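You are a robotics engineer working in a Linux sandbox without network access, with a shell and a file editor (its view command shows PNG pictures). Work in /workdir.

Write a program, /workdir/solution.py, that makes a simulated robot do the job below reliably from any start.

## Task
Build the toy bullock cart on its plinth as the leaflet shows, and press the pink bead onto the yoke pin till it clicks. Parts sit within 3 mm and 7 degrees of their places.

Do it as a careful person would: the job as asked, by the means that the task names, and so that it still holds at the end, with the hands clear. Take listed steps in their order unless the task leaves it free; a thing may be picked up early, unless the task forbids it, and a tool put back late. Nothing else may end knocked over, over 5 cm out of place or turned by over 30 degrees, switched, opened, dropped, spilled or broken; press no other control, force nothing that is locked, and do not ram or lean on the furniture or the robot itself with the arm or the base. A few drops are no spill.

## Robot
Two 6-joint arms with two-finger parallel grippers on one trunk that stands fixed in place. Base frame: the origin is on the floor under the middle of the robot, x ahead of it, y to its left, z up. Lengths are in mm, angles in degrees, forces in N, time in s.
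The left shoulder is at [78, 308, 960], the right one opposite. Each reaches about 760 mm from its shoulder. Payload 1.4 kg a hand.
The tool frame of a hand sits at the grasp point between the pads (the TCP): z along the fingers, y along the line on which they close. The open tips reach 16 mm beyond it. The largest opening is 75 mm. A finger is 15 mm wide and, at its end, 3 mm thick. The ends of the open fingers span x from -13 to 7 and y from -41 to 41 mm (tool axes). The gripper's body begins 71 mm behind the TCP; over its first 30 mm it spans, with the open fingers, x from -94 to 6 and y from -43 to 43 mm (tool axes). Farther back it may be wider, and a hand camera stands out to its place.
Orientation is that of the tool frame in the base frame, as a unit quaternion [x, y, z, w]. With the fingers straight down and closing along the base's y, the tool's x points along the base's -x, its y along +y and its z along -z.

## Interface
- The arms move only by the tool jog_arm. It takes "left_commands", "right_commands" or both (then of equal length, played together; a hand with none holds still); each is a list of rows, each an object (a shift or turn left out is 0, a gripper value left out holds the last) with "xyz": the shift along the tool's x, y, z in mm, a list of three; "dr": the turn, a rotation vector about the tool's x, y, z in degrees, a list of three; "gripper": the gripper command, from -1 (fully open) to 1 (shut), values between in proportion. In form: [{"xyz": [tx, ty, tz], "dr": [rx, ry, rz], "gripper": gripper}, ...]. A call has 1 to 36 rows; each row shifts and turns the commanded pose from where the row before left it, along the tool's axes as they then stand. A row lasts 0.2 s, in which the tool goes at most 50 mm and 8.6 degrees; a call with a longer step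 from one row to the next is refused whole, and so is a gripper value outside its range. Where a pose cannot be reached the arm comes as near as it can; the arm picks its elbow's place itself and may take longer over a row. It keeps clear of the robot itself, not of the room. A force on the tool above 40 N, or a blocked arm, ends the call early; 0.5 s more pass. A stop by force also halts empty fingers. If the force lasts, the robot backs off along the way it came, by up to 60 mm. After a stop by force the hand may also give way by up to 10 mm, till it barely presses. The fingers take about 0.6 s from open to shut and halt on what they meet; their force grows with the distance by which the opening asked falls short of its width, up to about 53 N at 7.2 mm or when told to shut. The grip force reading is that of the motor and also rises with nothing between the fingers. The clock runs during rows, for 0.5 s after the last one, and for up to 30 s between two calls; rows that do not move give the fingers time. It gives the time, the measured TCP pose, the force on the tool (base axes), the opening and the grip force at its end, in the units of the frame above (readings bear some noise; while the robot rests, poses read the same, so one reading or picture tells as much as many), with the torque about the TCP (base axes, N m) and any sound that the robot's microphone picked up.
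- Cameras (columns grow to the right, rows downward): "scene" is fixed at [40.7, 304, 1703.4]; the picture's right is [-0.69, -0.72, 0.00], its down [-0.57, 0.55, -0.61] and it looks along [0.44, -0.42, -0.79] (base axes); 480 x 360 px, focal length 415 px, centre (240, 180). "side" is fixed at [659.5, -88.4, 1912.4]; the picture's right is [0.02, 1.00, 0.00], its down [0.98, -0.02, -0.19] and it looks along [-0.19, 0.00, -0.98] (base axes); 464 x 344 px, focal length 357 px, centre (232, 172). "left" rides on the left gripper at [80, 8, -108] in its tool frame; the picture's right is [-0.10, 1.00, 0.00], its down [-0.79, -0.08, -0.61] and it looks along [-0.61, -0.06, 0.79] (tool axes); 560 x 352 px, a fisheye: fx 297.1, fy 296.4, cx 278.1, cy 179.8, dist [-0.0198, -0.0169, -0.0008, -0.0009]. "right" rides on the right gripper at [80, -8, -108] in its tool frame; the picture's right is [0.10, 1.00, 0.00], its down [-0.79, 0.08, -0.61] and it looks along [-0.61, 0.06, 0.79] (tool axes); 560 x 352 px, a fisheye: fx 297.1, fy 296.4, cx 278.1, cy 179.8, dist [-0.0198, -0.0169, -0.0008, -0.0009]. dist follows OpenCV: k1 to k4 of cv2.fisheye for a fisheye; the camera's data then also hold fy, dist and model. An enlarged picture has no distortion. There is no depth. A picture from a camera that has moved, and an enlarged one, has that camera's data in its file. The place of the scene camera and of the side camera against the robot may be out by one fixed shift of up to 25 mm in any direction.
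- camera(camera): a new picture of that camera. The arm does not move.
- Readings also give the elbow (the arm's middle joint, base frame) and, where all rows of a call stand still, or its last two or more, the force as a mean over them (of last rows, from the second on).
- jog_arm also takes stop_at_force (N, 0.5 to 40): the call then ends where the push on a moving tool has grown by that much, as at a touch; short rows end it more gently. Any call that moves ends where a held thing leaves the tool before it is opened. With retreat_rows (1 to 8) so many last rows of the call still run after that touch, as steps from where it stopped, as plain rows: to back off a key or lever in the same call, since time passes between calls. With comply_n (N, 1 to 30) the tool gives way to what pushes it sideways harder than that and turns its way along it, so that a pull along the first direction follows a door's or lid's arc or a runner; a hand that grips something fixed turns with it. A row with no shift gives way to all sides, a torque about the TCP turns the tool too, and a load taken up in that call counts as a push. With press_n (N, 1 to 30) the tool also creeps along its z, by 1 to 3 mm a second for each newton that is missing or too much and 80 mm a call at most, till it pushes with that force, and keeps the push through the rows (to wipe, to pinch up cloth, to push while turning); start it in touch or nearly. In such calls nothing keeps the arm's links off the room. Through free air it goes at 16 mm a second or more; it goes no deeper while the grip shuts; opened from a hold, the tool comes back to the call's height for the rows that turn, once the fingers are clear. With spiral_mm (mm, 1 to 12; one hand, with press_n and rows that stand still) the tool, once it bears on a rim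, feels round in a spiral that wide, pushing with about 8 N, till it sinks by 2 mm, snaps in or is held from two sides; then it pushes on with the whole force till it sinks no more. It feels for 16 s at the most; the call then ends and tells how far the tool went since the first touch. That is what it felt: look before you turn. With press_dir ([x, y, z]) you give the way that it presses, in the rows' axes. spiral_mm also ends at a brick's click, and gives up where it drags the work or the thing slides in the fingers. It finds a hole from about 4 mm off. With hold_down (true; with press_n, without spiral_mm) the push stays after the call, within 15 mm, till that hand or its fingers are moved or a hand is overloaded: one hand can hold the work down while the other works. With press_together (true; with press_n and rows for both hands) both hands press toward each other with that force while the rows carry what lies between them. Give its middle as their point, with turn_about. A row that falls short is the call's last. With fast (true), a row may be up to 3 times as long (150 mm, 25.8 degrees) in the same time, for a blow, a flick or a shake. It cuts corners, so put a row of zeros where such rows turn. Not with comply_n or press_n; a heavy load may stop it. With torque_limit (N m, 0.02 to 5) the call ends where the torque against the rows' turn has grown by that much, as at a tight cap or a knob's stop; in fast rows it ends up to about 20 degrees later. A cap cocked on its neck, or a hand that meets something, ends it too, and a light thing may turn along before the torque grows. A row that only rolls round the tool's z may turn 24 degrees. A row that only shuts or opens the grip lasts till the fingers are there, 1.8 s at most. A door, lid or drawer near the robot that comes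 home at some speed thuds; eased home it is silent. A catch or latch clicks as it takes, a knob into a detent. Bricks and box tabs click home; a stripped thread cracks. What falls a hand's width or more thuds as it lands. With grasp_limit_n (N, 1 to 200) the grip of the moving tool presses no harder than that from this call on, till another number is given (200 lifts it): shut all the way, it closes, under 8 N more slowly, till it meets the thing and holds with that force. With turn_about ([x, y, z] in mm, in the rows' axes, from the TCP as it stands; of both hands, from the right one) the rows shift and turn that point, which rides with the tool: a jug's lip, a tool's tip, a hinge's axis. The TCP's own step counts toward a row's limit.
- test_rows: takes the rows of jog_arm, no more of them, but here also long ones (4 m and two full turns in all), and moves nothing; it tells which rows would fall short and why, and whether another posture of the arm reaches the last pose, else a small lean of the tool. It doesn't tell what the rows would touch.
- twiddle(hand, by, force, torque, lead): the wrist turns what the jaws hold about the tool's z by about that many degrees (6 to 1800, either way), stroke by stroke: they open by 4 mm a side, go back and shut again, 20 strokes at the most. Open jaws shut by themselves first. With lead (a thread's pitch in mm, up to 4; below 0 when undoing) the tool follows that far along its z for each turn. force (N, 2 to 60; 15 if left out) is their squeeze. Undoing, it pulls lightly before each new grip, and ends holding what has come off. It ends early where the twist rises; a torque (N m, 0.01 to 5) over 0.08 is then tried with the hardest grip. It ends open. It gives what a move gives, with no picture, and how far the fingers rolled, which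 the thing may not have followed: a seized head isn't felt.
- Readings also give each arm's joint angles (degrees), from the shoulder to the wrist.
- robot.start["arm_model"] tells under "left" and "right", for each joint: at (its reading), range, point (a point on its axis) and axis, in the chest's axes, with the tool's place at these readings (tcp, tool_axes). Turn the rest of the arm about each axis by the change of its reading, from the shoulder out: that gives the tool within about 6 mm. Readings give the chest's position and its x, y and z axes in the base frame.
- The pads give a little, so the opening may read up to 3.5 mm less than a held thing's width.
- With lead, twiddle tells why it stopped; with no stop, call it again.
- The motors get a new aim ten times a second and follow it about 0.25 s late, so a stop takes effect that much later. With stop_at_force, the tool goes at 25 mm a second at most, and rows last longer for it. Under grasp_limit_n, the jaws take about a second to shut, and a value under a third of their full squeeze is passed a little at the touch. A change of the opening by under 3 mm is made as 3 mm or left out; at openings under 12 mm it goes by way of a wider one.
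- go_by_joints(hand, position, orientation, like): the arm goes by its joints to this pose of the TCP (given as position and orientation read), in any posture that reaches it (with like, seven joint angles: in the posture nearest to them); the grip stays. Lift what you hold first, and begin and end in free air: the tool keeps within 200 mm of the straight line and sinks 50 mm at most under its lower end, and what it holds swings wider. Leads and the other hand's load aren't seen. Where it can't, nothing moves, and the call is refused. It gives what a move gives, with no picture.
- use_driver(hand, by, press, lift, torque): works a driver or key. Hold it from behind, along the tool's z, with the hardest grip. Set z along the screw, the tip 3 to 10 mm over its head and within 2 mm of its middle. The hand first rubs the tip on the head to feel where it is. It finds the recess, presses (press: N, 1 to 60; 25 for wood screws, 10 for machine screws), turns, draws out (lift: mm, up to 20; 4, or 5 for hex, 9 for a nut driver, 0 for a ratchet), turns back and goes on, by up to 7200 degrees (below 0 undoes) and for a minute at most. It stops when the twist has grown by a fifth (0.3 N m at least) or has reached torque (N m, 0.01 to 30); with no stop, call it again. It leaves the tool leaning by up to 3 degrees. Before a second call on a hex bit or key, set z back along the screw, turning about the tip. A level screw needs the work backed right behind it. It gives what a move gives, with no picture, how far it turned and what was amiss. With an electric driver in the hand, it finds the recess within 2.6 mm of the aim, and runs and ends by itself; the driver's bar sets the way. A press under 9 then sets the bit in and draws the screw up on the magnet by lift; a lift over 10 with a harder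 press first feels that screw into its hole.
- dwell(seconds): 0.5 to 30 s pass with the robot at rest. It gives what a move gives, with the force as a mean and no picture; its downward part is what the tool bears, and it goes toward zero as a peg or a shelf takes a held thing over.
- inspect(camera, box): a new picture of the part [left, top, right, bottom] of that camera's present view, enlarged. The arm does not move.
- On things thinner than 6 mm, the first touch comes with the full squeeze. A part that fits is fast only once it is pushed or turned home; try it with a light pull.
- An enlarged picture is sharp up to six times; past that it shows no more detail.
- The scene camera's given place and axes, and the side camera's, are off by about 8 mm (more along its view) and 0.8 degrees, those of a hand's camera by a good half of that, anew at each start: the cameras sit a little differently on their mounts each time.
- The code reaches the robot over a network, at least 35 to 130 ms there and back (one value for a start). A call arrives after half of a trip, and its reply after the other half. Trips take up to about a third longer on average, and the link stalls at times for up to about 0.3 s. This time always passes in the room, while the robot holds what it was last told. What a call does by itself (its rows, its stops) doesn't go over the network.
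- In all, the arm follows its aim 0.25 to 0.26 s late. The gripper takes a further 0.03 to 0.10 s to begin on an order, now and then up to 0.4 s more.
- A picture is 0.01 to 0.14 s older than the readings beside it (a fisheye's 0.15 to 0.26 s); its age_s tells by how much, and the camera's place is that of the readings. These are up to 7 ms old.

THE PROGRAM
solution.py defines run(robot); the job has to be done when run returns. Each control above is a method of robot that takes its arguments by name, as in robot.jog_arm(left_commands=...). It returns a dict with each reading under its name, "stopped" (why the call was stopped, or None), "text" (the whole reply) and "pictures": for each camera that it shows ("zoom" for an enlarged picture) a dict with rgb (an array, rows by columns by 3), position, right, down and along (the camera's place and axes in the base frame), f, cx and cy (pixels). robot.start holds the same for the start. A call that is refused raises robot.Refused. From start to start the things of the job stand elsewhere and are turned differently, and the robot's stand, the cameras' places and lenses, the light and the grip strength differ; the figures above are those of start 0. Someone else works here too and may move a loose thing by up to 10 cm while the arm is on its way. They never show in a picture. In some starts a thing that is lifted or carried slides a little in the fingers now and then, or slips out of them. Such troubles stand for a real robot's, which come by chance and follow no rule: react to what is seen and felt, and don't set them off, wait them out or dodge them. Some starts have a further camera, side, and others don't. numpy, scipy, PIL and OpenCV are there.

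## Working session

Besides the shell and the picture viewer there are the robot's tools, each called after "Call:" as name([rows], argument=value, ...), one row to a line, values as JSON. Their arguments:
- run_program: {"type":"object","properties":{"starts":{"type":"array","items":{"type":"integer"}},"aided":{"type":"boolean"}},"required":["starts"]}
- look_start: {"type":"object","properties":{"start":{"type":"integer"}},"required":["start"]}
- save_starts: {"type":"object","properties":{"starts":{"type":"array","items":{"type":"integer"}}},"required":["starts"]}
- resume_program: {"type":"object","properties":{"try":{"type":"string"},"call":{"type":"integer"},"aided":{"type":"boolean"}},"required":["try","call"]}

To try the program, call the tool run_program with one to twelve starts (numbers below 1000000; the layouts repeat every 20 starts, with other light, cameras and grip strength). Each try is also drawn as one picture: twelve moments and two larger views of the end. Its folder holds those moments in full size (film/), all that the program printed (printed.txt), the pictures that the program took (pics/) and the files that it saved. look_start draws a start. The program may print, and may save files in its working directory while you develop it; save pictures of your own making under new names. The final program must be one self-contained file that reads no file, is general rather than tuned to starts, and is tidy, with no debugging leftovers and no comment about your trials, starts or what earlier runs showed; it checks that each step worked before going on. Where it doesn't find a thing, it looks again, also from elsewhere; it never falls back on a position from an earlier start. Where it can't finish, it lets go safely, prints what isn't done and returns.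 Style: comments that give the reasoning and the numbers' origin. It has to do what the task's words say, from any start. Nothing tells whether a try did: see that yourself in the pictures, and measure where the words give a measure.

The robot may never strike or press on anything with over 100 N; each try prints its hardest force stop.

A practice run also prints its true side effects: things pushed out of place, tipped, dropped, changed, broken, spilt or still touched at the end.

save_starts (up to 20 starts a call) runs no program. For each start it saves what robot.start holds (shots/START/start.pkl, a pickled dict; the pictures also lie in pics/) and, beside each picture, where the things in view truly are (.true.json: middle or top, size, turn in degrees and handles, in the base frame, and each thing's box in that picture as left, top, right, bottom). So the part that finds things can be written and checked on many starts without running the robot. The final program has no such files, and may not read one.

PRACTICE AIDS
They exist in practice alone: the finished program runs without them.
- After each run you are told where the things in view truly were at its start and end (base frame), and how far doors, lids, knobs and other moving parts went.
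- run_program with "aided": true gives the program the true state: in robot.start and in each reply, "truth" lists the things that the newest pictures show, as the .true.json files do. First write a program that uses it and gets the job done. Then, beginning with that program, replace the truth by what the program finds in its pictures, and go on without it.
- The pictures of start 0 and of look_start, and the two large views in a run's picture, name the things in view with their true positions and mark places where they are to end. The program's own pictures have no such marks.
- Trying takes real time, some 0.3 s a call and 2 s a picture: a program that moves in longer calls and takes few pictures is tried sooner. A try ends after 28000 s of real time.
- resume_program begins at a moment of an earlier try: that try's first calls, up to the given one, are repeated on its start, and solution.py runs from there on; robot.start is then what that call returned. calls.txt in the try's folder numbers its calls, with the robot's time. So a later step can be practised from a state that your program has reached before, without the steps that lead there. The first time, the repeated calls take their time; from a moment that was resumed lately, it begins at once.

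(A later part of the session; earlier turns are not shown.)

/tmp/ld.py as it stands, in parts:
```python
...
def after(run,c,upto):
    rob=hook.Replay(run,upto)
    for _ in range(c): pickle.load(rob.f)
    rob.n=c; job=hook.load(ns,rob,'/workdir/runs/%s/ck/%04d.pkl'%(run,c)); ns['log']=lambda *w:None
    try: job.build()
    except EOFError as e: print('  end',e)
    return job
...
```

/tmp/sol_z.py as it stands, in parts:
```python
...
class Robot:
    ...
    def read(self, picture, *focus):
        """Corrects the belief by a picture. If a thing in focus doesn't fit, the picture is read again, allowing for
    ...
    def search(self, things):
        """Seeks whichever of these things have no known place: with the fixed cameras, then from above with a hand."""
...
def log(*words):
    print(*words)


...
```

```bash
cd /workdir && cat /tmp/ld.py && cat dry.py && python - <<'E'
import re,collections
for run in ('032_start59','033_start44'):
    calls=[l.split() for l in open(f'runs/{run}/calls.txt')]
    print(run,len(calls),collections.Counter(c[3] for c in calls if len(c)>3),calls[-1])
    print(open(f'runs/{run}/log.txt').read().splitlines()[-1])
E
```

```text
import sys,os; sys.path.insert(0,'/workdir')
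import dev,hook,pickle,numpy as np,time,cv2
ns=dev.load(); globals().update(ns)
np.set_printoptions(suppress=True,linewidth=200,precision=2,legacy='1.25')
class R:
    class Refused(Exception): pass
def ck(run,n): return hook.load(ns,R(),'/workdir/runs/%s/ck/%04d.pkl'%(run,n))
def replies(run):
    f=open('/workdir/runs/%s/replies.pkl'%run,'rb'); out=[]
    try:
        while True: out.append(pickle.load(f))
    except Exception: return out
def after(run,c,upto):
    rob=hook.Replay(run,upto)
    for _ in range(c): pickle.load(rob.f)
    rob.n=c; job=hook.load(ns,rob,'/workdir/runs/%s/ck/%04d.pkl'%(run,c)); ns['log']=lambda *w:None
    try: job.build()
    except EOFError as e: print('  end',e)
    return job
def nearest(job,hand,without=None,n=3,joints=None):
    room=Room(job.world,without); q=hand.joints if joints is None else joints
    c,r=job.balls(hand,q[None],hand.width); g=np.array([room.gaps(c[:,k:k+1],r[k:k+1])[0] for k in range(len(HAND_BALLS)+6)])
    for k in np.argsort(g)[:n]: print('   ball',HAND_BALLS[k].round() if k<len(HAND_BALLS) else 'arm%d'%(k-len(HAND_BALLS)),'at',c[0,k].round(),'gap %.1f'%g[k])
"""kinematic dry run: plans every step of a layout and teleports the parts"""
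import sys,time; sys.path.insert(0,'/workdir')
import dev,numpy as np
NS=dev.load(); globals().update(NS); np.set_printoptions(suppress=True,linewidth=200,precision=2,legacy='1.25')
LL=dev.pk('/workdir/layouts'); OUT=[]
NS['log']=lambda *w: OUT.append(' '.join(map(str,w))) if w[0]=='plinth to' else None
KINDS=make_kinds(); NS['make_kinds']=lambda:KINDS
class Stub:
    class Refused(Exception): pass
    def __init__(s,start): s.start=dev.pk('/workdir/shots/%d/start'%start)
class Dry(Job):
    noise=1
    def __init__(s,start):
        super().__init__(Stub(start)); W=s.world; L=LL[start]; s.rng=np.random.default_rng(start); s.moves=0; s.fails=[]; s.total=0
        lo=L['tb'][1]; W.table.shape=Shape([box('table',(lo[0],lo[0]+900),(lo[1],lo[1]+1185),(-1,0))],50,100)
        for k,t in enumerate([W.table,W.leaflet,W.left_tray,W.right_tray,W.plinth]+W.parts):
            pose=L[k][1] if k in L else shift(600,-400,756)
            if t in W.racked: pass
            else: t.parent=None; t.local=pose
            W.scenery.append(t)
    def locate(s,t): pass
    def survey(s): pass
    def bring(s,part,goals):
        text=''; t0=time.time()
        try:
            for _ in range(5):
                route,hand,width,grasp=s.choose_grasp(part,goals); text+='' if route.spare==14 else ' s%d'%route.spare; tool=part.pose()@grasp; s.moves+=1
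                text+=' %s%.0f(%.0f)'%(hand.name[0].upper(),route.cost,angle_between(tool[:3,2],-Z)/DEG); s.total+=route.cost*(_==0)
                hand.stand(hand.joints_for(tool),width-1.3); part.grips.append((hand,grasp))
                err=turn(Y,s.rng.normal()*1.5*DEG*s.noise)@shift(s.rng.normal(size=3)*(1.2,0,1.2)*s.noise)
                part.parent,part.local,hand.held=hand,err@inverse(grasp),part
                try: station,copy=route.put(hand)
                finally: hand.held=None
                tool=station.pose()@copy@inverse(part.local); q=hand.joints_for(tool)
                text+='>%s(%.0f e%.0f)'%('' if goals and station in goals else 'via[%.0f %.0f %.1f]'%(*station.pose()[:2,3],station.pose()[2,2]),angle_between(tool[:3,2],-Z)/DEG,q[2]/DEG)
                part.must_click=part.must_click and station not in (goals or []); part.parent=station.base; part.local=station.local@copy; hand.stand(s.PARKED*(hand.side,1,1,1,1,1),75)
                if part.name=='bead' and station in (goals or []):
                    part.must_click=True; route,hand,width,grasp=s.choose_grasp(part,[station]); part.must_click=False; tool=part.pose()@grasp; hand.stand(hand.joints_for(tool),14)
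                    way=unit(0.35*tool[:3,2]-Z); T=link_poses(hand.side,hand.joints+1e-4*np.eye(7,6))[-1]@shift(inverse(grasp)[:3,3]); rates=(T[:6,:3,3]-T[6,:3,3])/1e-4
                    for F in range(10,36):
                        lead=F*(rates@way)/STIFFNESS; lead+=BAND*np.clip(3*lead/BAND,-1,1)
                        if np.linalg.norm(rotvec(inverse(T[6])@link_poses(hand.side,hand.joints+lead)[-1]))>19.7*DEG: break
                    text+=' PRESS lean %.0f e%.0f max %d N'%(angle_between(tool[:3,2],-Z)/DEG,hand.joints[2]/DEG,F-1)
                if goals is None or station in goals: return station
            raise Trouble('no nearer')
        except Trouble as e:
            text+=' FAIL '+str(e)[:40]; s.fails.append(part.name)
            if goals: part.parent=goals[0].base; part.local=goals[0].local; return goals[0]
            s.world.hide(part)
        finally: OUT.append('%s%s:%s'%(part.name.replace(' stake',''),'*'*(goals is None),text))
    def run(s):
        while True:
            name,step=s.next_step()
            if name=='check': return
            step()
if __name__=='__main__':
    for start in map(int,sys.argv[1:]):
        del OUT[:]; t=time.time(); job=Dry(start); job.run()
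        print('==',start,'moves',job.moves,'total %.0f'%job.total,'fails',job.fails,'%.0f s'%(time.time()-t)); print('  ',' | '.join(OUT),flush=True)
032_start59 1152 Counter({'jog_arm': 767, 'inspect': 384, 'dwell': 1}) ['1152', '1972.3', 's', 'jog_arm']
[1152 1972/3813] DONE
033_start44 1069 Counter({'jog_arm': 662, 'inspect': 407}) ['1069', '2158.8', 's', 'jog_arm']
[1069 2159/4010] DONE
```

```bash
cd /workdir && ls runs/033_start44/ck | grep pkl | tr '\n' ' ' && grep CHECKPOINT runs/033_start44/log.txt | tr '\n' ' ' && cat > /tmp/p.py <<'E'
exec(open('/tmp/ld.py').read())
import cProfile,pstats,glob
cks=sorted(int(os.path.basename(f)[:4]) for f in glob.glob('/workdir/runs/033_start44/ck/*.pkl'))
c=[k for k in cks if k>560][0]; e=[k for k in cks if k>c][0]
print(c,e)
t=time.time(); p=cProfile.Profile(); p.enable()
after('033_start44',c,e)
p.disable(); print(time.time()-t)
pstats.Stats(p).sort_stats('cumtime').print_stats(32)
E
python /tmp/p.py | cut -c1-150
```

```text
0000.pkl 0049.pkl 0078.pkl 0114.pkl 0197.pkl 0225.pkl 0266.pkl 0317.pkl 0360.pkl 0363.pkl 0382.pkl 0425.pkl 0456.pkl 0514.pkl 0545.pkl 0586.pkl 0612.pkl 0639.pkl 0717.pkl 0747.pkl 0773.pkl 0810.pkl 0844.pkl 0917.pkl 0963.pkl 1008.pkl 1063.pkl [0 0/0] CHECKPOINT 0 0 [49 122/205] CHECKPOINT 49 0 [78 185/318] CHECKPOINT 78 0 [114 244/443] CHECKPOINT 114 1 [197 404/695] CHECKPOINT 197 2 [225 453/772] CHECKPOINT 225 3 [266 517/873] CHECKPOINT 266 4 [317 600/993] CHECKPOINT 317 5 [360 669/1095] CHECKPOINT 360 6 [363 694/1128] CHECKPOINT 363 6 [382 768/1228] CHECKPOINT 382 6 [425 876/1371] CHECKPOINT 425 6 [456 949/1482] CHECKPOINT 456 6 [514 1079/1678] CHECKPOINT 514 7 [545 1136/1800] CHECKPOINT 545 8 [586 1205/1949] CHECKPOINT 586 9 [612 1247/2042] CHECKPOINT 612 10 [639 1298/2159] CHECKPOINT 639 11 [717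 1448/2525] CHECKPOINT 717 12 [747 1503/2660] CHECKPOINT 747 13 [773 1546/2767] CHECKPOINT 773 14 [810 1616/2938] CHECKPOINT 810 15 [844 1675/3026] CHECKPOINT 844 15 [917 1846/3439] CHECKPOINT 917 15 [963 1916/3619] CHECKPOINT 963 16 [1008 2030/3812] CHECKPOINT 1008 17 [1063 2132/3983] CHECKPOINT 1063 18 586 612
  end 
13.558483123779297
         5889437 function calls (5355127 primitive calls) in 13.558 seconds

   Ordered by: cumulative time
   List reduced from 563 to 32 due to restriction <32>

   ncalls  tottime  percall  cumtime  percall filename:lineno(function)
        1    0.002    0.002   13.558   13.558 <string>:13(after)
        1    0.000    0.000   13.184   13.184 /tmp/sol_z.py:2844(build)
        2    0.000    0.000   13.182    6.591 /tmp/sol_z.py:2841(<lambda>)
        2    0.000    0.000   13.182    6.591 /tmp/sol_z.py:2774(add_part)
        2    0.000    0.000   13.181    6.590 /tmp/sol_z.py:2626(bring)
        1    0.000    0.000    8.538    8.538 /tmp/sol_z.py:2460(run)
       10    0.000    0.000    8.164    0.816 /tmp/sol_z.py:2075(look)
       10    0.001    0.000    8.130    0.813 /tmp/sol_z.py:2078(read)
       10    0.001    0.000    8.120    0.812 /tmp/sol_z.py:772(track)
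        5    0.000    0.000    7.136    1.427 /tmp/sol_z.py:2284(watch)
      143    0.013    0.000    6.112    0.043 /tmp/sol_z.py:757(edges)
     1415    0.294    0.000    5.619    0.004 /tmp/sol_z.py:634(__init__)
       53    0.038    0.001    5.413    0.102 /tmp/sol_z.py:779(fit)
        2    0.000    0.000    4.586    2.293 /tmp/sol_z.py:2547(grasp)
     1415    1.231    0.001    4.283    0.003 /tmp/sol_z.py:272(cast)
        2    0.000    0.000    4.092    2.046 /tmp/sol_z.py:2524(reach_for)
       10    0.041    0.004    3.831    0.383 /tmp/sol_z.py:807(rough_fit)
        1    0.000    0.000    3.694    3.694 /tmp/sol_z.py:2373(enter)
        2    0.000    0.000    3.259    1.629 /tmp/sol_z.py:2508(choose_grasp)
       85    2.862    0.034    3.223    0.038 /tmp/sol_z.py:1691(gaps)
        8    0.002    0.000    3.143    0.393 /tmp/sol_z.py:1715(costs)
        7    0.002    0.000    3.130    0.447 /tmp/sol_z.py:1834(table)
       14    0.032    0.002    3.022    0.216 /tmp/sol_z.py:1703(crowding)
        1    0.000    0.000    3.021    3.021 /tmp/sol_z.py:2321(approach)
        2    0.000    0.000    2.141    1.071 /tmp/sol_z.py:1816(__init__)
        1    0.000    0.000    2.069    2.069 /tmp/sol_z.py:2297(post_watcher)
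        1    0.000    0.000    1.822    1.822 /tmp/sol_z.py:2449(let_go)
        1    0.000    0.000    1.625    1.625 /tmp/sol_z.py:2334(line_up)
    68601    1.414    0.000    1.414    0.000 {method 'reduce' of 'numpy.ufunc' objects}
    15101    0.056    0.000    1.176    0.000 /tmp/sol_z.py:63(adjoint)
        2    0.000    0.000    1.117    0.559 /tmp/sol_z.py:1898(pick)
     2553    0.013    0.000    1.109    0.000 /tmp/sol_z.py:562(motion_against)
```

```bash
cd /workdir && cat > /tmp/s1.py <<'E'
import re,sys,ast,numpy as np
rows=[]
for run in ('032_start59','032_start46','033_start44','033_start48'):
    L=open(f'runs/{run}/log.txt').read().splitlines(); name=q=None
    for i,l in enumerate(L):
        m=re.match(r'\[(\d+) \S+\] fit (.*?) at .* q \[(.*)\]',l)
        if m: name=m[2]; q=[float(v) for v in m[3].split()]; k=0
        if 'stabbed' in l:
            n=int(l[1:].split()[0]); k+=1
            j=i-1; tr=[]
            while 'trim' in L[j]: tr.append(L[j]); j-=1
            miss=np.array(ast.literal_eval(l.split('stabbed ')[1].split(' lag')[0]))
            nxt=[x for x in L[i+1:i+40] if re.search(r'stabbed|TROUBLE|CHECKPOINT|\] pick',x)]
            ok='stabbed' not in nxt[0] and 'TROUBLE' not in nxt[0] if nxt else None
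            wig='wiggled' in L[i+1]
            rows.append((run[-2:],n,name,k,len(tr),tr[0].endswith('True') if tr else None,round(np.linalg.norm(miss[:,:2],axis=1).max(),1),wig,ok,q[2],q[5]))
import collections
for r in rows:
    if not r[8] or not r[5] or r[7]: print(*r)
print(len(rows),collections.Counter((r[5],r[7],r[8]) for r in rows))
print(collections.Counter((r[2],r[8]) for r in rows))
E
python /tmp/s1.py; grep -h -A0 "find linchpin\|find bead" runs/03[23]_start*/log.txt runs/02[5-9]_start*/log.txt runs/03[01]_start*/log.txt | awk -F'[][ ]' '$2<12' | cut -c1-130
```

```text
59 112 bullock 1 5 True 0.8 True True 78.0 52.0
59 284 bullock 1 1 True 1.6 True True 69.0 59.0
59 319 bed 1 4 True 1.6 True True 55.0 -105.0
59 350 wheel 1 1 True 2.0 False None 70.0 3.0
59 449 linchpin 1 6 False 5.5 False False 61.0 -81.0
59 794 red stake 1 2 True 3.3 True False 65.0 -58.0
59 815 red stake 2 2 True 1.3 True True 65.0 -58.0
59 860 red stake 1 6 False 1.1 False True 57.0 22.0
59 1081 yoke 1 3 True 1.9 True True 51.0 -38.0
46 191 bullock 1 1 True 0.5 False False 119.0 -60.0
46 228 bullock 1 2 True 2.8 False None 80.0 -65.0
46 268 bullock 2 2 True 8.7 False False 80.0 -65.0
46 286 bullock 3 4 True 4.8 False False 80.0 -65.0
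46 549 churn 1 1 True 0.8 True True 87.0 83.0
46 579 yellow stake 1 4 True 1.2 True True 88.0 -102.0
44 103 bullock 1 6 False 5.5 True True 46.0 -114.0
44 189 bullock 1 3 True 1.1 True True 58.0 55.0
44 250 wheel 1 1 True 1.8 True True 70.0 6.0
44 296 wheel 1 6 False 1.1 False True 67.0 -14.0
44 353 linchpin 1 4 True 2.2 True True 93.0 -101.0
44 670 red stake 1 4 True 3.4 True False 63.0 -66.0
44 688 red stake 2 3 True 0.3 True False 63.0 -66.0
44 696 red stake 3 2 True 2.5 True False 63.0 -66.0
44 709 red stake 4 1 True 0.1 False False 63.0 -66.0
44 739 red stake 1 1 True 1.1 False False 86.0 -91.0
44 804 rail 1 6 False 1.6 False True 81.0 -101.0
44 878 rail 1 6 False 8.9 True False 66.0 -97.0
44 899 rail 2 6 False 9.6 True False 66.0 -97.0
44 1037 bead 1 4 True 0.9 True True 58.0 21.0
48 69 bullock 1 6 False 1.4 True False 75.0 63.0
48 85 bullock 2 3 True 0.8 True False 75.0 63.0
48 215 bed 1 4 True 1.9 True False 73.0 -3.0
48 238 bed 2 6 False 1.9 True False 73.0 -3.0
48 277 wheel 1 1 True 0.6 False None 91.0 10.0
48 321 wheel 1 1 True 1.3 False None 81.0 -12.0
48 400 linchpin 1 2 True 1.6 True True 87.0 71.0
48 487 churn 1 3 True 0.8 False False 62.0 -48.0
48 517 yellow stake 1 3 True 1.3 False False 68.0 -52.0
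48 633 red stake 1 2 True 3.6 True False 65.0 -100.0
48 640 red stake 2 1 True 3.2 True False 65.0 -100.0
48 649 red stake 3 3 True 6.5 True False 65.0 -100.0
48 726 rail 1 4 True 1.5 False False 81.0 -89.0
48 775 rail 1 6 False 1.7 False True 61.0 -92.0
48 806 yoke 1 1 True 1.5 True False 55.0 -28.0
48 881 bullock 1 2 True 0.2 True False 62.0 61.0
48 991 bead 1 2 True 3.8 True True 64.0 63.0
48 1247 bullock 1 6 False 1.2 True False 84.0 3.0
93 Counter({(True, False, True): 46, (True, True, True): 13, (True, True, False): 11, (True, False, False): 8, (False, True, False): 5, (True, False, None): 4, (False, False, True): 4, (False, False, False): 1, (False, True, True): 1})
Counter({('red stake', True): 14, ('red stake', False): 9, ('bullock', True): 7, ('linchpin', True): 7, ('yellow stake', True): 7, ('rail', True): 7, ('bullock', False): 7, ('wheel', True): 5, ('bed', True): 4, ('driver', True): 4, ('bead', True): 4, ('wheel', None): 3, ('churn', True): 3, ('rail', False): 3, ('yoke', True): 2, ('bed', False): 2, ('linchpin', False): 1, ('bullock', None): 1, ('churn', False): 1, ('yellow stake', False): 1, ('yoke', False): 1})
[6 8/20]     find bead True (array([480., 108., 766.]), array([ 0.2 , -0.29,  0.94])) ['638 0.74 266', '683 0.74 233']
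[6 8/21]     find linchpin True (array([543., 380., 746.]), array([0.17, 0.94, 0.29])) ['701 0.79 335', '704 0.77 320']
[6 8/22]     find linchpin True (array([392., 238., 747.]), array([ 0.92, -0.15,  0.36])) ['420 0.79 188', '453 0.78 171']
--
--
--
--
--
[6 8/19]     find bead True (array([458.,  97., 748.]), array([-1.  ,  0.02,  0.08])) ['773 0.75 314', '751 0.77 313']
[6 8/21]     find linchpin True (array([403., 403., 755.]), array([ 0.02, -0.02,  1.  ])) ['352 0.75 139', '359 0.73 131']
[6 8/22]     find linchpin True (array([395., 313., 754.]), array([0.51, 0.41, 0.76])) ['312 0.75 117', '390 0.70 113']
--
--
--
--
--
--
[6 7/18]     find bead True (array([441., 247., 763.]), array([ 0.12, -0.99,  0.1 ])) ['737 0.81 375', '759 0.80 374']
[6 7/19]     find linchpin True (array([398., 100., 746.]), array([-0.99,  0.15, -0.04])) ['628 0.77 270', '643 0.75 270']
[6 7/20]     find linchpin True (array([ 596., -300.,  762.]), array([0.34, 0.94, 0.03])) ['339 0.68 78', '387 0.60 53']
--
--
--
--
--
--
--
--
--
--
--
--
--
--
--
--
--
--
--
--
--
--
--
--
--
--
--
--
--
--
--
--
--
--
--
--
--
--
--
--
--
--
--
--
[6 7/18]     find bead True (array([624., 177., 747.]), array([1.  , 0.01, 0.06])) ['801 0.75 339', '805 0.76 334']
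[6 7/19]     find linchpin True (array([332., 138., 746.]), array([0.8 , 0.59, 0.1 ])) ['526 0.80 260', '588 0.75 223']
[6 7/21]     find linchpin True (array([320., 381., 746.]), array([-0.51,  0.79,  0.34])) ['592 0.75 220', '618 0.66 153']
--
--
--
--
[6 7/13]     find bead True (array([377., 285., 763.]), array([-0.67,  0.73,  0.12])) ['764 0.72 274', '747 0.72 264']
[6 7/15]     find linchpin True (array([ 400., -582.,  746.]), array([-0.99,  0.03, -0.1 ])) ['497 0.64 83', '491 0.59 69']
[6 7/16]     find linchpin True (array([ 525., -581.,  746.]), array([-0.99, -0.09, -0.06])) ['494 0.56 69', '494 0.54 60']
--
--
--
--
--
--
--
--
--
--
--
--
--
--
--
--
--
--
--
--
--
--
--
--
--
--
--
--
--
--
--
--
--
--
--
--
--
--
--
--
--
--
--
--
--
--
--
--
--
--
--
--
--
--
--
--
--
--
--
--
[6 6/15]     find bead True (array([510., 239., 764.]), array([-0.6 , -0.79,  0.08])) ['679 0.77 299', '644 0.74 224']
[6 6/17]     find linchpin True (array([452., 390., 755.]), array([-0.03, -0.  ,  1.  ])) ['588 0.82 307', '581 0.80 284']
[6 6/18]     find linchpin True (array([536., 432., 755.]), array([ 0.01, -0.02,  1.  ])) ['543 0.81 289', '558 0.80 236']
--
--
--
--
[6 6/11]     find bead True (array([365., 200., 748.]), array([0.09, 1.  , 0.02])) ['763 0.78 328', '765 0.74 299']
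[6 6/13]     find linchpin True (array([474., 473., 747.]), array([ 0.81, -0.4 ,  0.43])) ['416 0.78 198', '395 0.77 177']
[6 6/14]     find linchpin True (array([413., 481., 747.]), array([ 0.84, -0.37,  0.39])) ['414 0.79 172', '366 0.79 165']
--
--
--
--
--
--
--
[6 7/13]     find bead True (array([438., 230., 763.]), array([-0.38,  0.92,  0.01])) ['753 0.80 345', '734 0.77 318']
[6 7/14]     find linchpin True (array([442., 395., 746.]), array([0.1 , 1.  , 0.02])) ['650 0.74 267', '639 0.74 254']
[6 7/16]     find linchpin True (array([396.,  82., 746.]), array([-0.98,  0.18, -0.  ])) ['642 0.74 250', '650 0.72 219']
--
--
--
--
[6 7/19]     find bead True (array([439., 228., 763.]), array([ 0.39,  0.91, -0.11])) ['725 0.81 371', '753 0.80 345']
[6 7/21]     find linchpin True (array([395.,  79., 746.]), array([-0.98,  0.17, -0.01])) ['642 0.76 264', '649 0.74 260']
[6 7/23]     find linchpin True (array([442., 393., 746.]), array([0.11, 0.99, 0.02])) ['647 0.74 265', '660 0.70 202']
--
--
--
--
--
--
--
--
--
[6 6/19]     find bead True (array([305., 306., 747.]), array([0.2 , 0.94, 0.27])) ['599 0.71 175', '606 0.67 146']
[6 6/20]     find linchpin True (array([465., 532., 754.]), array([-0.1 ,  0.04, -0.99])) ['404 0.77 199', '413 0.77 183']
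[6 6/22]     find linchpin True (array([489., 225., 754.]), array([0.04, 0.05, 1.  ])) ['384 0.75 149', '396 0.73 131']
--
--
--
--
--
--
[6 7/16]     find bead True (array([292., 297., 747.]), array([ 0.19, -0.94,  0.28])) ['454 0.73 159', '416 0.72 103']
[6 7/16]     find linchpin True (array([455., 524., 746.]), array([-0.75,  0.59,  0.31])) ['438 0.74 150', '451 0.72 137']
[6 7/17]     find linchpin True (array([478., 214., 755.]), array([0.03, 0.  , 1.  ])) ['187 0.74 76', '191 0.67 53']
--
--
--
--
--
--
--
--
--
--
--
--
[6 7/15]     find bead True (array([358., 198., 748.]), array([-0.12, -0.99, -0.06])) ['730 0.76 317', '774 0.77 311']
[6 7/15]     find linchpin True (array([470., 476., 747.]), array([ 0.76, -0.52,  0.38])) ['402 0.78 189', '372 0.77 146']
[6 7/16]     find linchpin True (array([409., 485., 746.]), array([ 0.71, -0.59,  0.37])) ['378 0.77 140', '362 0.78 140']
--
--
--
--
--
--
--
[6 8/18]     find bead True (array([507.,  57., 748.]), array([ 0.65, -0.75, -0.06])) ['819 0.69 268', '819 0.69 261']
[6 8/20]     find linchpin True (array([554., 369., 755.]), array([-0.01, -0.  ,  1.  ])) ['515 0.81 257', '515 0.78 236']
[6 8/21]     find linchpin True (array([426.,  53., 755.]), array([0.06, 0.01, 1.  ])) ['278 0.80 132', '283 0.79 126']
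--
--
--
--
[6 8/21]     find bead True (array([347., 181., 748.]), array([-0.,  1., -0.])) ['723 0.70 216', '694 0.71 210']
[6 8/22]     find linchpin True (array([461., 448., 745.]), array([-1.  , -0.06, -0.06])) ['557 0.81 278', '529 0.79 234']
[6 8/23]     find linchpin True (array([399., 458., 746.]), array([-1.  , -0.03, -0.01])) ['569 0.78 259', '536 0.76 207']
--
--
--
--
```

```bash
cd /workdir && cat q.py; awk -F'[][ ]' '$2>=620 && $2<=662' runs/033_start48/log.txt | cut -c1-200
```

```text
exec(open('/tmp/ld.py').read())
import sys
run,a,b,h=sys.argv[1],int(sys.argv[2]),int(sys.argv[3]),sys.argv[4]
rs=replies(run); side=1 if h=='left' else -1
for i in range(a,b+1):
    n,k,rep=rs[i]
    if n=='inspect': continue
    x=np.array(rep[h+'_joint angles']); q=np.array([-side*x[0],x[1],x[3],x[4],side*(x[5]-90),-side*x[6]])
    print(i,n,len(k.get(h+'_commands',[])),'q',q.round(1),'p',np.round(rep[h+'_position'],1),'F',np.round(rep[h+'_ft_force']),'w',rep[h+'_grip_width'],rep.get('heard') or '')
[620 1092/1856]   width 10.6
[621 1094/1860] fit red stake at [341.  76. 815.] z [ 0.09 -0.05 -0.99] q [  62.   48.   65.   66.   -6. -100.]
[621 1094/1860]    rooms [15.2 14.8 19.3 20. ] [0.  0.  0.5 2.1]
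[624 1104/1884]     look right j0 bed 0.79 stake 0.80
[624 1104/1884]    miss [[1.54, 2.26, 53.25]] was [[-1.6, 4.4, 57.4]] [-0.9 -0.6 -0.3] sd [0.59 0.45 1.16]
[625 1112/1899]    views 8 [(7.4, [0.21, -0.8, -0.56]), (7.7, [0.0, -0.83, -0.56]), (7.9, [-0.21, -0.8, -0.56])] took [ 0.21 -0.8  -0.56]
[626 1112/1902]     look left j0 bed 0.72 stake 0.83
[626 1112/1902]    miss [[1.51, 2.32, 53.49]] was [[1.5, 2.6, 52.9]] [-1.1  0.  -0.3] sd [0.41 0.35 0.27]
[627 1115/1907]       trim [[1.0, 2.1, -3.2]] [-0.01 -0.    0.   -0.67  0.04  0.  ] False
[628 1117/1909]       trim [[0.2, 1.5, -3.2]] [ 0.04 -0.    0.   -0.47  0.06  0.  ] False
[629 1118/1911]       trim [[-1.0, -1.5, -4.6]] [ 0. -0.  0.  0.  0.  0.] True
[630 1118/1913]     look right j0 bed 0.78 stake 0.81
[630 1118/1913]    miss [[1.89, 0.19, 12.2]] was [[-0.0, 1.8, 13.6]] [-0.7 -0.1 -0.3] sd [0.24 0.24 0.3 ]
[631 1118/1917]     look left j0 bed 0.71 stake 0.77
[631 1118/1917]    miss [[1.93, 0.24, 12.12]] was [[1.9, 0.2, 12.2]] [-0.7 -0.1 -0.3] sd [0.29 0.26 0.24]
[631 1118/1917]       trim [[-1.7, 0.9, -3.1]] [ 0.   -0.    0.    0.    0.49 -1.04] False
[632 1121/1922]       trim [[-0.5, -0.2, -2.8]] [ 0. -0.  0.  0.  0.  0.] True
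[633 1123/1926]    stabbed [[-0.94, 3.44, 8.29]] lag [-0.1  2.1  0.8 -0.7 -0.   0. ]
[634 1130/1950]    wiggled [[-2.42, -0.63, 7.26]]
[636 1131/1957]     look right j0 bed 0.78 stake 0.81
[636 1131/1957]    miss [[-0.41, 1.26, 12.1]] was [[-2.8, 2.5, 14.8]] [-0.2  0.1  0. ] sd [0.46 0.41 0.77]
[637 1131/1962]     look left j0 bed 0.71 stake 0.76
[637 1131/1962]    miss [[-0.21, 1.21, 12.54]] was [[-0.4, 1.3, 12.1]] [-0.2  0.4 -0. ] sd [0.35 0.31 0.29]
[638 1137/1969]    views 9 [(9.6, [-0.21, -0.8, -0.56]), (10.2, [-0.18, -0.68, -0.71]), (10.8, [0.21, -0.8, -0.56])] took [-0.21 -0.8  -0.56]
[639 1137/1971]     look left j0 bed 0.69 stake 0.76
[639 1137/1971]    miss [[-0.25, 1.16, 12.89]] was [[-0.2, 1.2, 12.5]] [-0.2  0.6 -0.1] sd [0.24 0.4  0.29]
[639 1137/1971]       trim [[-0.5, -1.1, -3.9]] [ 0. -0.  0.  0.  0.  0.] True
[640 1140/1977]    stabbed [[0.24, 3.21, 7.18]] lag [ 0.1  1.6  1.4 -1.2  0.  -0. ]
[641 1146/2000]    wiggled [[-1.32, -0.92, 5.32]]
[642 1146/2003]     look right j0 bed 0.77 stake 0.79
[642 1146/2003]    miss [[-0.1, -0.21, 6.69]] was [[-1.5, -1.1, 5.0]] [-0.8  0.6 -0.3] sd [0.42 0.4  0.65]
[643 1146/2009]     look left j0 bed 0.69 stake 0.74
[643 1146/2009]    miss [[-0.13, 0.05, 6.61]] was [[-0.1, -0.2, 6.7]] [-0.5  0.8 -0.3] sd [0.25 0.43 0.31]
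[645 1150/2019]     look right j0 bed 0.77 stake 0.81
[645 1150/2019]    miss [[-0.2, 1.06, 10.48]] was [[-0.7, 2.4, 12.7]] [-0.3  0.6 -0.2] sd [0.42 0.4  0.66]
[646 1150/2023]     look left j0 bed 0.68 stake 0.76
[646 1150/2023]    miss [[-0.17, 1.18, 11.21]] was [[-0.2, 1.1, 10.5]] [-0.   1.  -0.4] sd [0.24 0.42 0.31]
[646 1150/2023]       trim [[-0.2, 0.1, -2.2]] [ 0.   -0.35  0.    0.    0.03 -0.88] False
[647 1153/2029]       trim [[-1.3, -0.4, -2.8]] [ 0.   -0.    0.    0.    0.27  0.39] False
[648 1154/2032]       trim [[-0.3, -0.2, -2.6]] [ 0. -0.  0.  0.  0.  0.] True
[649 1156/2036]    stabbed [[-0.84, 6.48, 10.18]] lag [ 0.   2.   1.4 -0.9 -0.  -0.1]
[650 1163/2056]    wiggled [[-10.02, 8.04, 8.16]]
[652 1164/2062]     look right j0 bed 0.81 stake 0.81
[652 1164/2063]    miss [[-11.69, 11.56, 16.64]] was [[-11.5, 12.4, 18.3]] [2.1 3.  0.5] sd [0.48 0.42 0.81]
[653 1164/2067]     look left j0 bed 0.68 stake 0.79
[653 1164/2067]    miss [[-11.74, 11.72, 16.69]] was [[-11.7, 11.6, 16.6]] [2.4 3.3 0.4] sd [0.24 0.43 0.34]
[654 1168/2073]    views 9 [(13.7, [-0.25, -0.94, -0.22]), (13.8, [-0.21, -0.8, -0.56]), (14.3, [0.22, -0.79, -0.57])] took [-0.25 -0.94 -0.22]
[655 1168/2076]     look left j0 bed 0.63 stake 0.78
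[655 1168/2076]    miss [[-11.72, 11.86, 17.12]] was [[-11.8, 12.0, 17.5]] [2.4 3.4 0.2] sd [0.26 0.62 0.21]
[656 1171/2080]       trim [[-0.7, -3.7, -18.3]] [ 0.    1.17  0.54 -0.71 -0.31  0.  ] False
[657 1172/2082]       trim [[-2.1, -2.5, -15.5]] [0.   1.04 0.   0.   0.   0.  ] False
[658 1174/2085]       trim [[-2.8, -2.0, -15.5]] [ 0.    1.02  0.   -0.18  0.4   0.  ] False
[659 1175/2087]       trim [[-1.4, -2.4, -11.9]] [0. 0. 0. 0. 0. 0.] True
[660 1175/2090]     look right j0 bed 0.78 stake 0.81
[660 1175/2090]    miss [[0.39, 1.66, 21.77]] was [[0.2, 1.5, 20.9]] [ 0.2  0.3 -0.3] sd [0.2  0.26 0.31]
[661 1175/2093]     look left j0 bed 0.62 stake 0.78
[661 1175/2093]    miss [[0.3, 1.61, 21.43]] was [[0.4, 1.7, 21.8]] [ 0.2  0.3 -0.2] sd [0.2  0.38 0.16]
[661 1175/2093]       trim [[-1.5, -2.4, -12.4]] [0.   0.91 0.   0.   0.   0.  ] False
[662 1178/2097]       trim [[-0.7, -1.7, -8.4]] [0. 0. 0. 0. 0. 0.] True
```

```bash
cd /workdir && awk -F'[][ ]' '$2>=665 && $2<=717' runs/033_start44/log.txt | grep -v "look \|views" | cut -c1-150; echo; awk -F'[][ ]' '$2>=64 && $2<=100' runs/033_start48/log.txt | grep -v "look \|views" | cut -c1-190
```

```text
[665 1349/2261]    miss [[1.38, 1.47, 17.95]] was [[-0.1, 2.8, 18.0]] [ 0.1  0.  -6.5] sd [0.21 0.18 0.24]
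[666 1349/2265]    miss [[1.13, 1.58, 17.58]] was [[1.4, 1.5, 18.0]] [ 0.1  0.  -6.5] sd [0.29 0.19 0.2 ]
[666 1349/2265]       trim [[-1.8, -0.6, -8.6]] [ 0.    0.    0.    0.    0.35 -0.99] False
[667 1352/2269]       trim [[-1.9, -2.7, -8.5]] [ 0.    0.    0.    0.   -0.25  1.09] False
[668 1354/2272]       trim [[-2.9, -2.6, -8.5]] [ 0.    0.    0.    0.   -0.13  1.86] False
[669 1355/2275]       trim [[-2.2, -1.9, -8.6]] [0. 0. 0. 0. 0. 0.] True
[670 1357/2280]    stabbed [[0.39, 3.38, 5.98]] lag [ 0.   2.1  0.9 -0.6 -0.  -0.1]
[671 1364/2301]    wiggled [[-4.18, 10.18, 3.31]]
[672 1364/2303]    miss [[-5.3, 9.77, 3.26]] was [[-4.8, 10.0, 3.7]] [1.3 1.2 7.1] sd [0.41 0.38 0.55]
[673 1364/2309]    miss [[-5.51, 9.9, 3.31]] was [[-5.3, 9.8, 3.3]] [1.3 1.6 7.2] sd [0.36 0.24 0.25]
[675 1368/2318]    miss [[-4.65, 12.67, 21.18]] was [[-6.1, 13.6, 22.8]] [1.9 1.2 7.1] sd [0.43 0.38 0.6 ]
[676 1368/2322]    miss [[-4.69, 12.62, 21.37]] was [[-4.7, 12.7, 21.2]] [1.7 1.7 7.2] sd [0.37 0.24 0.24]
[678 1374/2335]    miss [[-3.87, 12.78, 21.72]] was [[-3.9, 12.5, 21.8]] [1.9 1.7 7. ] sd [0.42 0.24 0.41]
[679 1378/2341]       trim [[-0.1, 1.2, -7.7]] [ 0.    0.    0.04 -0.62  0.24  0.  ] False
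[680 1379/2344]       trim [[-0.9, 0.5, -6.7]] [ 0.   -0.    0.   -0.35  0.26  0.  ] False
[681 1380/2347]       trim [[-3.1, -3.8, -6.7]] [-0.04 -0.    0.    0.56  0.    0.09] False
[682 1382/2349]       trim [[-3.7, -1.5, -6.7]] [ 0.04 -0.    0.    0.    0.11  2.25] False
[683 1383/2352]       trim [[-1.8, -0.8, -6.7]] [ 0. -0.  0.  0.  0.  0.] True
[684 1383/2354]    miss [[2.77, 0.33, 16.53]] was [[0.9, 1.7, 15.7]] [-0.3  0.8 -2.5] sd [0.22 0.18 0.25]
[685 1383/2358]    miss [[2.64, 0.41, 16.37]] was [[2.8, 0.3, 16.5]] [-0.2  0.8 -2.5] sd [0.28 0.17 0.27]
[685 1383/2358]       trim [[-2.4, 1.2, -7.4]] [ 0.    0.    0.   -0.26  0.69  0.03] False
[686 1386/2363]       trim [[-2.4, -3.1, -7.2]] [ 0.    0.    0.    0.   -0.33  2.29] False
[687 1387/2366]       trim [[-1.6, -2.1, -7.3]] [0. 0. 0. 0. 0. 0.] True
[688 1389/2371]    stabbed [[0.3, 0.08, 7.19]] lag [ 0.1  2.2  1.1 -1.5  0.   0.1]
[689 1396/2389]    wiggled [[-2.08, 0.36, 6.15]]
[690 1396/2392]    miss [[-0.6, -0.32, 7.13]] was [[-2.4, 0.2, 6.9]] [ 2.2  1.3 -4.6] sd [0.56 0.51 0.59]
[691 1396/2398]    miss [[-0.42, -0.37, 7.38]] was [[-0.6, -0.3, 7.1]] [ 2.2  1.5 -4.7] sd [0.41 0.23 0.36]
[693 1400/2407]    miss [[-0.15, 0.85, 14.59]] was [[-1.5, 1.8, 16.9]] [ 0.3  0.8 -4.8] sd [0.46 0.42 0.59]
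[694 1400/2411]    miss [[0.03, 0.71, 14.77]] was [[-0.1, 0.8, 14.6]] [ 0.5  1.1 -4.9] sd [0.36 0.22 0.33]
[694 1400/2411]       trim [[-1.6, -0.2, -5.8]] [ 0.    0.    0.    0.    0.34 -0.54] False
[695 1404/2415]       trim [[-0.6, -1.2, -5.2]] [0. 0. 0. 0. 0. 0.] True
[696 1406/2419]    stabbed [[-2.45, 0.08, 6.22]] lag [-0.   1.9  1.5 -1.7 -0.2 -0. ]
[697 1413/2437]    wiggled [[-3.39, -0.12, 6.57]]
[699 1414/2443]    miss [[-2.06, 0.57, 12.21]] was [[-4.4, 2.1, 14.1]] [ 0.1  1.3 -4.1] sd [0.51 0.45 0.69]
[700 1414/2448]    miss [[-1.81, 0.89, 12.78]] was [[-2.1, 0.6, 12.2]] [ 0.6  1.7 -4.2] sd [0.37 0.22 0.34]
[702 1423/2466]    miss [[-1.93, 1.2, 13.77]] was [[-1.8, 1.2, 13.6]] [ 0.6  2.  -4.2] sd [0.33 0.39 0.31]
[702 1423/2466]       trim [[0.9, -3.3, -4.8]] [ 0.   -0.    0.    0.   -0.82  0.37] False
[703 1426/2471]       trim [[0.5, -1.6, -4.5]] [ 0.   -0.    0.    0.   -0.31 -0.79] False
[704 1427/2474]       trim [[-0.9, 0.5, -5.0]] [ 0.   -0.    0.    0.    0.43 -1.55] False
[705 1429/2476]       trim [[0.1, -2.0, -5.0]] [ 0.    0.    0.   -0.03 -0.39  0.  ] False
[706 1430/2479]       trim [[-0.9, -1.0, -5.1]] [0. 0. 0. 0. 0. 0.] True
[707 1430/2481]    miss [[1.14, 0.13, 14.99]] was [[0.9, 0.4, 14.1]] [ 0.2  1.1 -3.2] sd [0.22 0.2  0.26]
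[708 1430/2484]    miss [[1.28, 0.32, 14.98]] was [[1.1, 0.1, 15.0]] [ 0.2  1.2 -3.2] sd [0.24 0.28 0.21]
[708 1430/2484]       trim [[-1.2, -0.7, -6.0]] [0. 0. 0. 0. 0. 0.] True
[709 1434/2490]    stabbed [[0.08, -0.01, 1.25]] lag [ 0.1  2.   0.2 -0.2 -0.2  0.1]
[710 1434/2493]    miss [[0.14, -0.35, 1.9]] was [[-0.3, 0.3, 1.6]] [ 0.1  0.9 -3.2] sd [0.52 0.48 0.58]
[711 1434/2499]    miss [[0.11, -0.19, 2.15]] was [[0.1, -0.4, 1.9]] [ 0.1  1.3 -3.2] sd [0.35 0.4  0.26]
[714 1440/2508]    miss [[0.24, -0.1, 0.05]] was [[0.0, 0.0, 1.1]] [ 0.3 -0.5 -3.2] sd [0.88 4.46 1.04]
[715 1440/2511]    miss [[0.07, 0.13, 0.4]] was [[0.2, -0.1, 0.1]] [ 0.6 -0.  -3.2] sd [0.59 4.46 0.43]
[715 1440/2511] TROUBLE the linchpin seems to have left its place
[717 1448/2525] CHECKPOINT 717 12
[717 1448/2527]    tightness [0.0]
[717 1448/2527] pick red stake right cost 0.1 direct w 11.2 at [ 492. -274.  797.] z [-0.02  0.09 -1.  ] grasp [ 0. -1. 42.] q [-5. 48. 80. 54.  7. 70
[717 1448/2527]    opening 11.999999999999996 [ 0.21 -0.41 -0.66 -0.74]

[64 148/258]       trim [[-3.4, -2.0, -6.9], [-3.3, -1.9, -8.0]] [ 0.    0.    0.    0.12 -0.05  0.  ] False
[65 149/260]       trim [[-3.4, -2.0, -6.9], [-3.4, -2.0, -8.0]] [-0.02  0.    0.    0.12  0.   -0.05] False
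[66 150/262]       trim [[-3.4, -2.0, -6.9], [-3.3, -1.9, -8.0]] [-0.02  0.    0.    0.12  0.    0.  ] False
[67 152/264]       trim [[-2.1, -1.5, -7.3], [-2.1, -1.3, -8.5]] [-0.03  0.    0.   -0.19  0.    0.  ] False
[69 155/269]    stabbed [[0.73, 1.19, 5.93], [0.75, 1.17, 7.51]] lag [ 0.1  2.3  1.  -1.7 -0.   0.1]
[71 164/286]    wiggled [[-1.65, -3.44, 5.38], [-1.59, -3.45, 8.14]]
[73 165/291]    miss [[0.75, -5.1, 8.27], [0.76, -4.78, 9.68]] was [[-1.4, -2.1, 8.3], [-1.4, -2.0, 11.2]] [-0.   1.2 -0.3] sd [0.56 0.45 0.72]
[74 165/293]    miss [[1.09, -4.33, 7.25], [1.11, -3.95, 8.63]] was [[0.7, -5.1, 8.3], [0.8, -4.8, 9.7]] [ 0.   1.2 -0.3] sd [0.35 0.35 0.27]
[76 171/303]    miss [[1.82, -5.0, 7.43], [1.83, -4.62, 8.65]] was [[1.1, -4.3, 7.2], [1.1, -3.9, 8.6]] [-0.3  1.  -0.3] sd [0.23 0.31 0.37]
[76 171/303]       trim [[1.3, 5.2, -1.4], [1.1, 4.8, -2.7]] [ 0.   -0.    0.   -0.89  1.03  0.  ] False
[77 173/307]       trim [[-0.8, 1.7, -1.2], [-1.0, 1.5, -2.6]] [ 0.   -0.38  0.   -0.21  0.5  -0.24] False
[78 174/310]       trim [[-1.2, -0.8, -1.3], [-1.2, -0.7, -3.0]] [ 0.   -0.37  0.    0.08 -0.03  0.  ] False
[79 175/313]       trim [[-1.6, -2.0, -4.5], [-1.6, -1.9, -6.3]] [ 0.    0.    0.   -0.01 -0.26  0.  ] False
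[80 176/315]       trim [[-2.1, -1.0, -4.5], [-2.1, -0.9, -6.0]] [0. 0. 0. 0. 0. 0.] True
[81 176/317]    miss [[1.97, 2.03, 11.56], [1.98, 1.95, 12.69]] was [[1.2, 2.1, 10.5], [1.2, 2.0, 12.0]] [1.4 0.9 0.1] sd [0.25 0.26 0.36]
[82 176/320]    miss [[2.3, 1.8, 11.67], [2.31, 1.78, 12.85]] was [[2.0, 2.0, 11.6], [2.0, 2.0, 12.7]] [1.2 1.  0. ] sd [0.2  0.27 0.36]
[82 176/320]       trim [[-2.9, -0.2, -5.7], [-2.9, -0.2, -6.9]] [ 0.    0.    0.   -0.04  0.3  -0.  ] False
[83 178/323]       trim [[-2.9, -1.0, -5.3], [-2.9, -1.1, -6.9]] [0.05 0.   0.   0.07 0.   0.  ] False
[84 180/325]       trim [[-2.4, -0.8, -5.3], [-2.5, -0.9, -6.9]] [0. 0. 0. 0. 0. 0.] True
[85 182/328]    stabbed [[-0.1, 0.69, 1.18], [-0.07, 0.79, 3.44]] lag [ 0.   1.9 -1.1 -1.  -0.1  0. ]
[87 191/345]    wiggled [[-0.68, -0.51, 0.38], [-0.64, -0.64, 2.77]]
[88 191/347]    miss [[-0.6, -0.0, 1.89], [-0.55, 0.03, 4.52]] was [[-0.7, -0.5, 0.4], [-0.6, -0.6, 2.8]] [ 1.3  2.2 -0.1] sd [0.48 0.44 0.64]
[89 191/349]    miss [[0.07, 0.42, 1.76], [0.11, 0.46, 4.06]] was [[-0.6, -0.0, 1.9], [-0.5, 0.0, 4.5]] [ 1.2  1.9 -0.1] sd [0.23 0.33 0.4 ]
[91 194/355]    miss [[-3.58, -5.35, 11.28], [-3.5, -5.37, 14.64]] was [[-3.9, -3.5, 13.6], [-3.8, -3.4, 16.6]] [0.2 2.8 0. ] sd [0.49 0.44 0.68]
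[92 194/357]    miss [[-2.1, -5.69, 11.39], [-2.04, -5.61, 14.24]] was [[-3.6, -5.4, 11.3], [-3.5, -5.4, 14.6]] [-0.2  2.4 -0.1] sd [0.23 0.32 0.4 ]
[93 196/361]       trim [[-2.1, -1.0, -12.8], [-2.3, -1.4, -12.7]] [ 0.01  0.    0.   -0.63  0.   -0.37] False
[94 197/363]       trim [[-5.2, -2.4, -14.9], [-5.3, -2.6, -14.6]] [0.   0.99 0.   0.   0.   0.  ] False
[95 198/365]       trim [[-2.1, -0.1, -12.2], [-2.3, -0.3, -12.2]] [ 0.    0.    0.   -0.68  0.25 -0.24] False
[96 200/367]       trim [[-2.2, -1.0, -12.3], [-2.1, -0.9, -12.4]] [ 0.02  0.    0.   -0.58  0.    0.  ] False
[97 201/370]       trim [[-4.8, -1.6, -12.5], [-4.8, -1.6, -12.3]] [0. 0. 0. 0. 0. 0.] True
[98 201/372]    miss [[1.75, 5.42, 19.0], [1.75, 5.53, 18.59]] was [[2.9, 5.2, 18.4], [2.9, 5.2, 18.3]] [ 1.4 -0.4 -0.1] sd [0.27 0.27 0.38]
[99 201/374]    miss [[1.96, 5.18, 19.12], [1.96, 5.29, 18.84]] was [[1.7, 5.4, 19.0], [1.7, 5.5, 18.6]] [ 1.2 -0.2 -0.1] sd [0.2  0.28 0.36]
[99 201/374]       trim [[-4.0, -2.1, -13.1], [-4.1, -2.2, -12.8]] [ 0.01  1.04  0.   -0.21  0.   -0.12] False
[100 203/378]       trim [[-2.8, -2.0, -8.0], [-2.6, -1.8, -8.1]] [0. 0. 0. 0. 0. 0.] True
```

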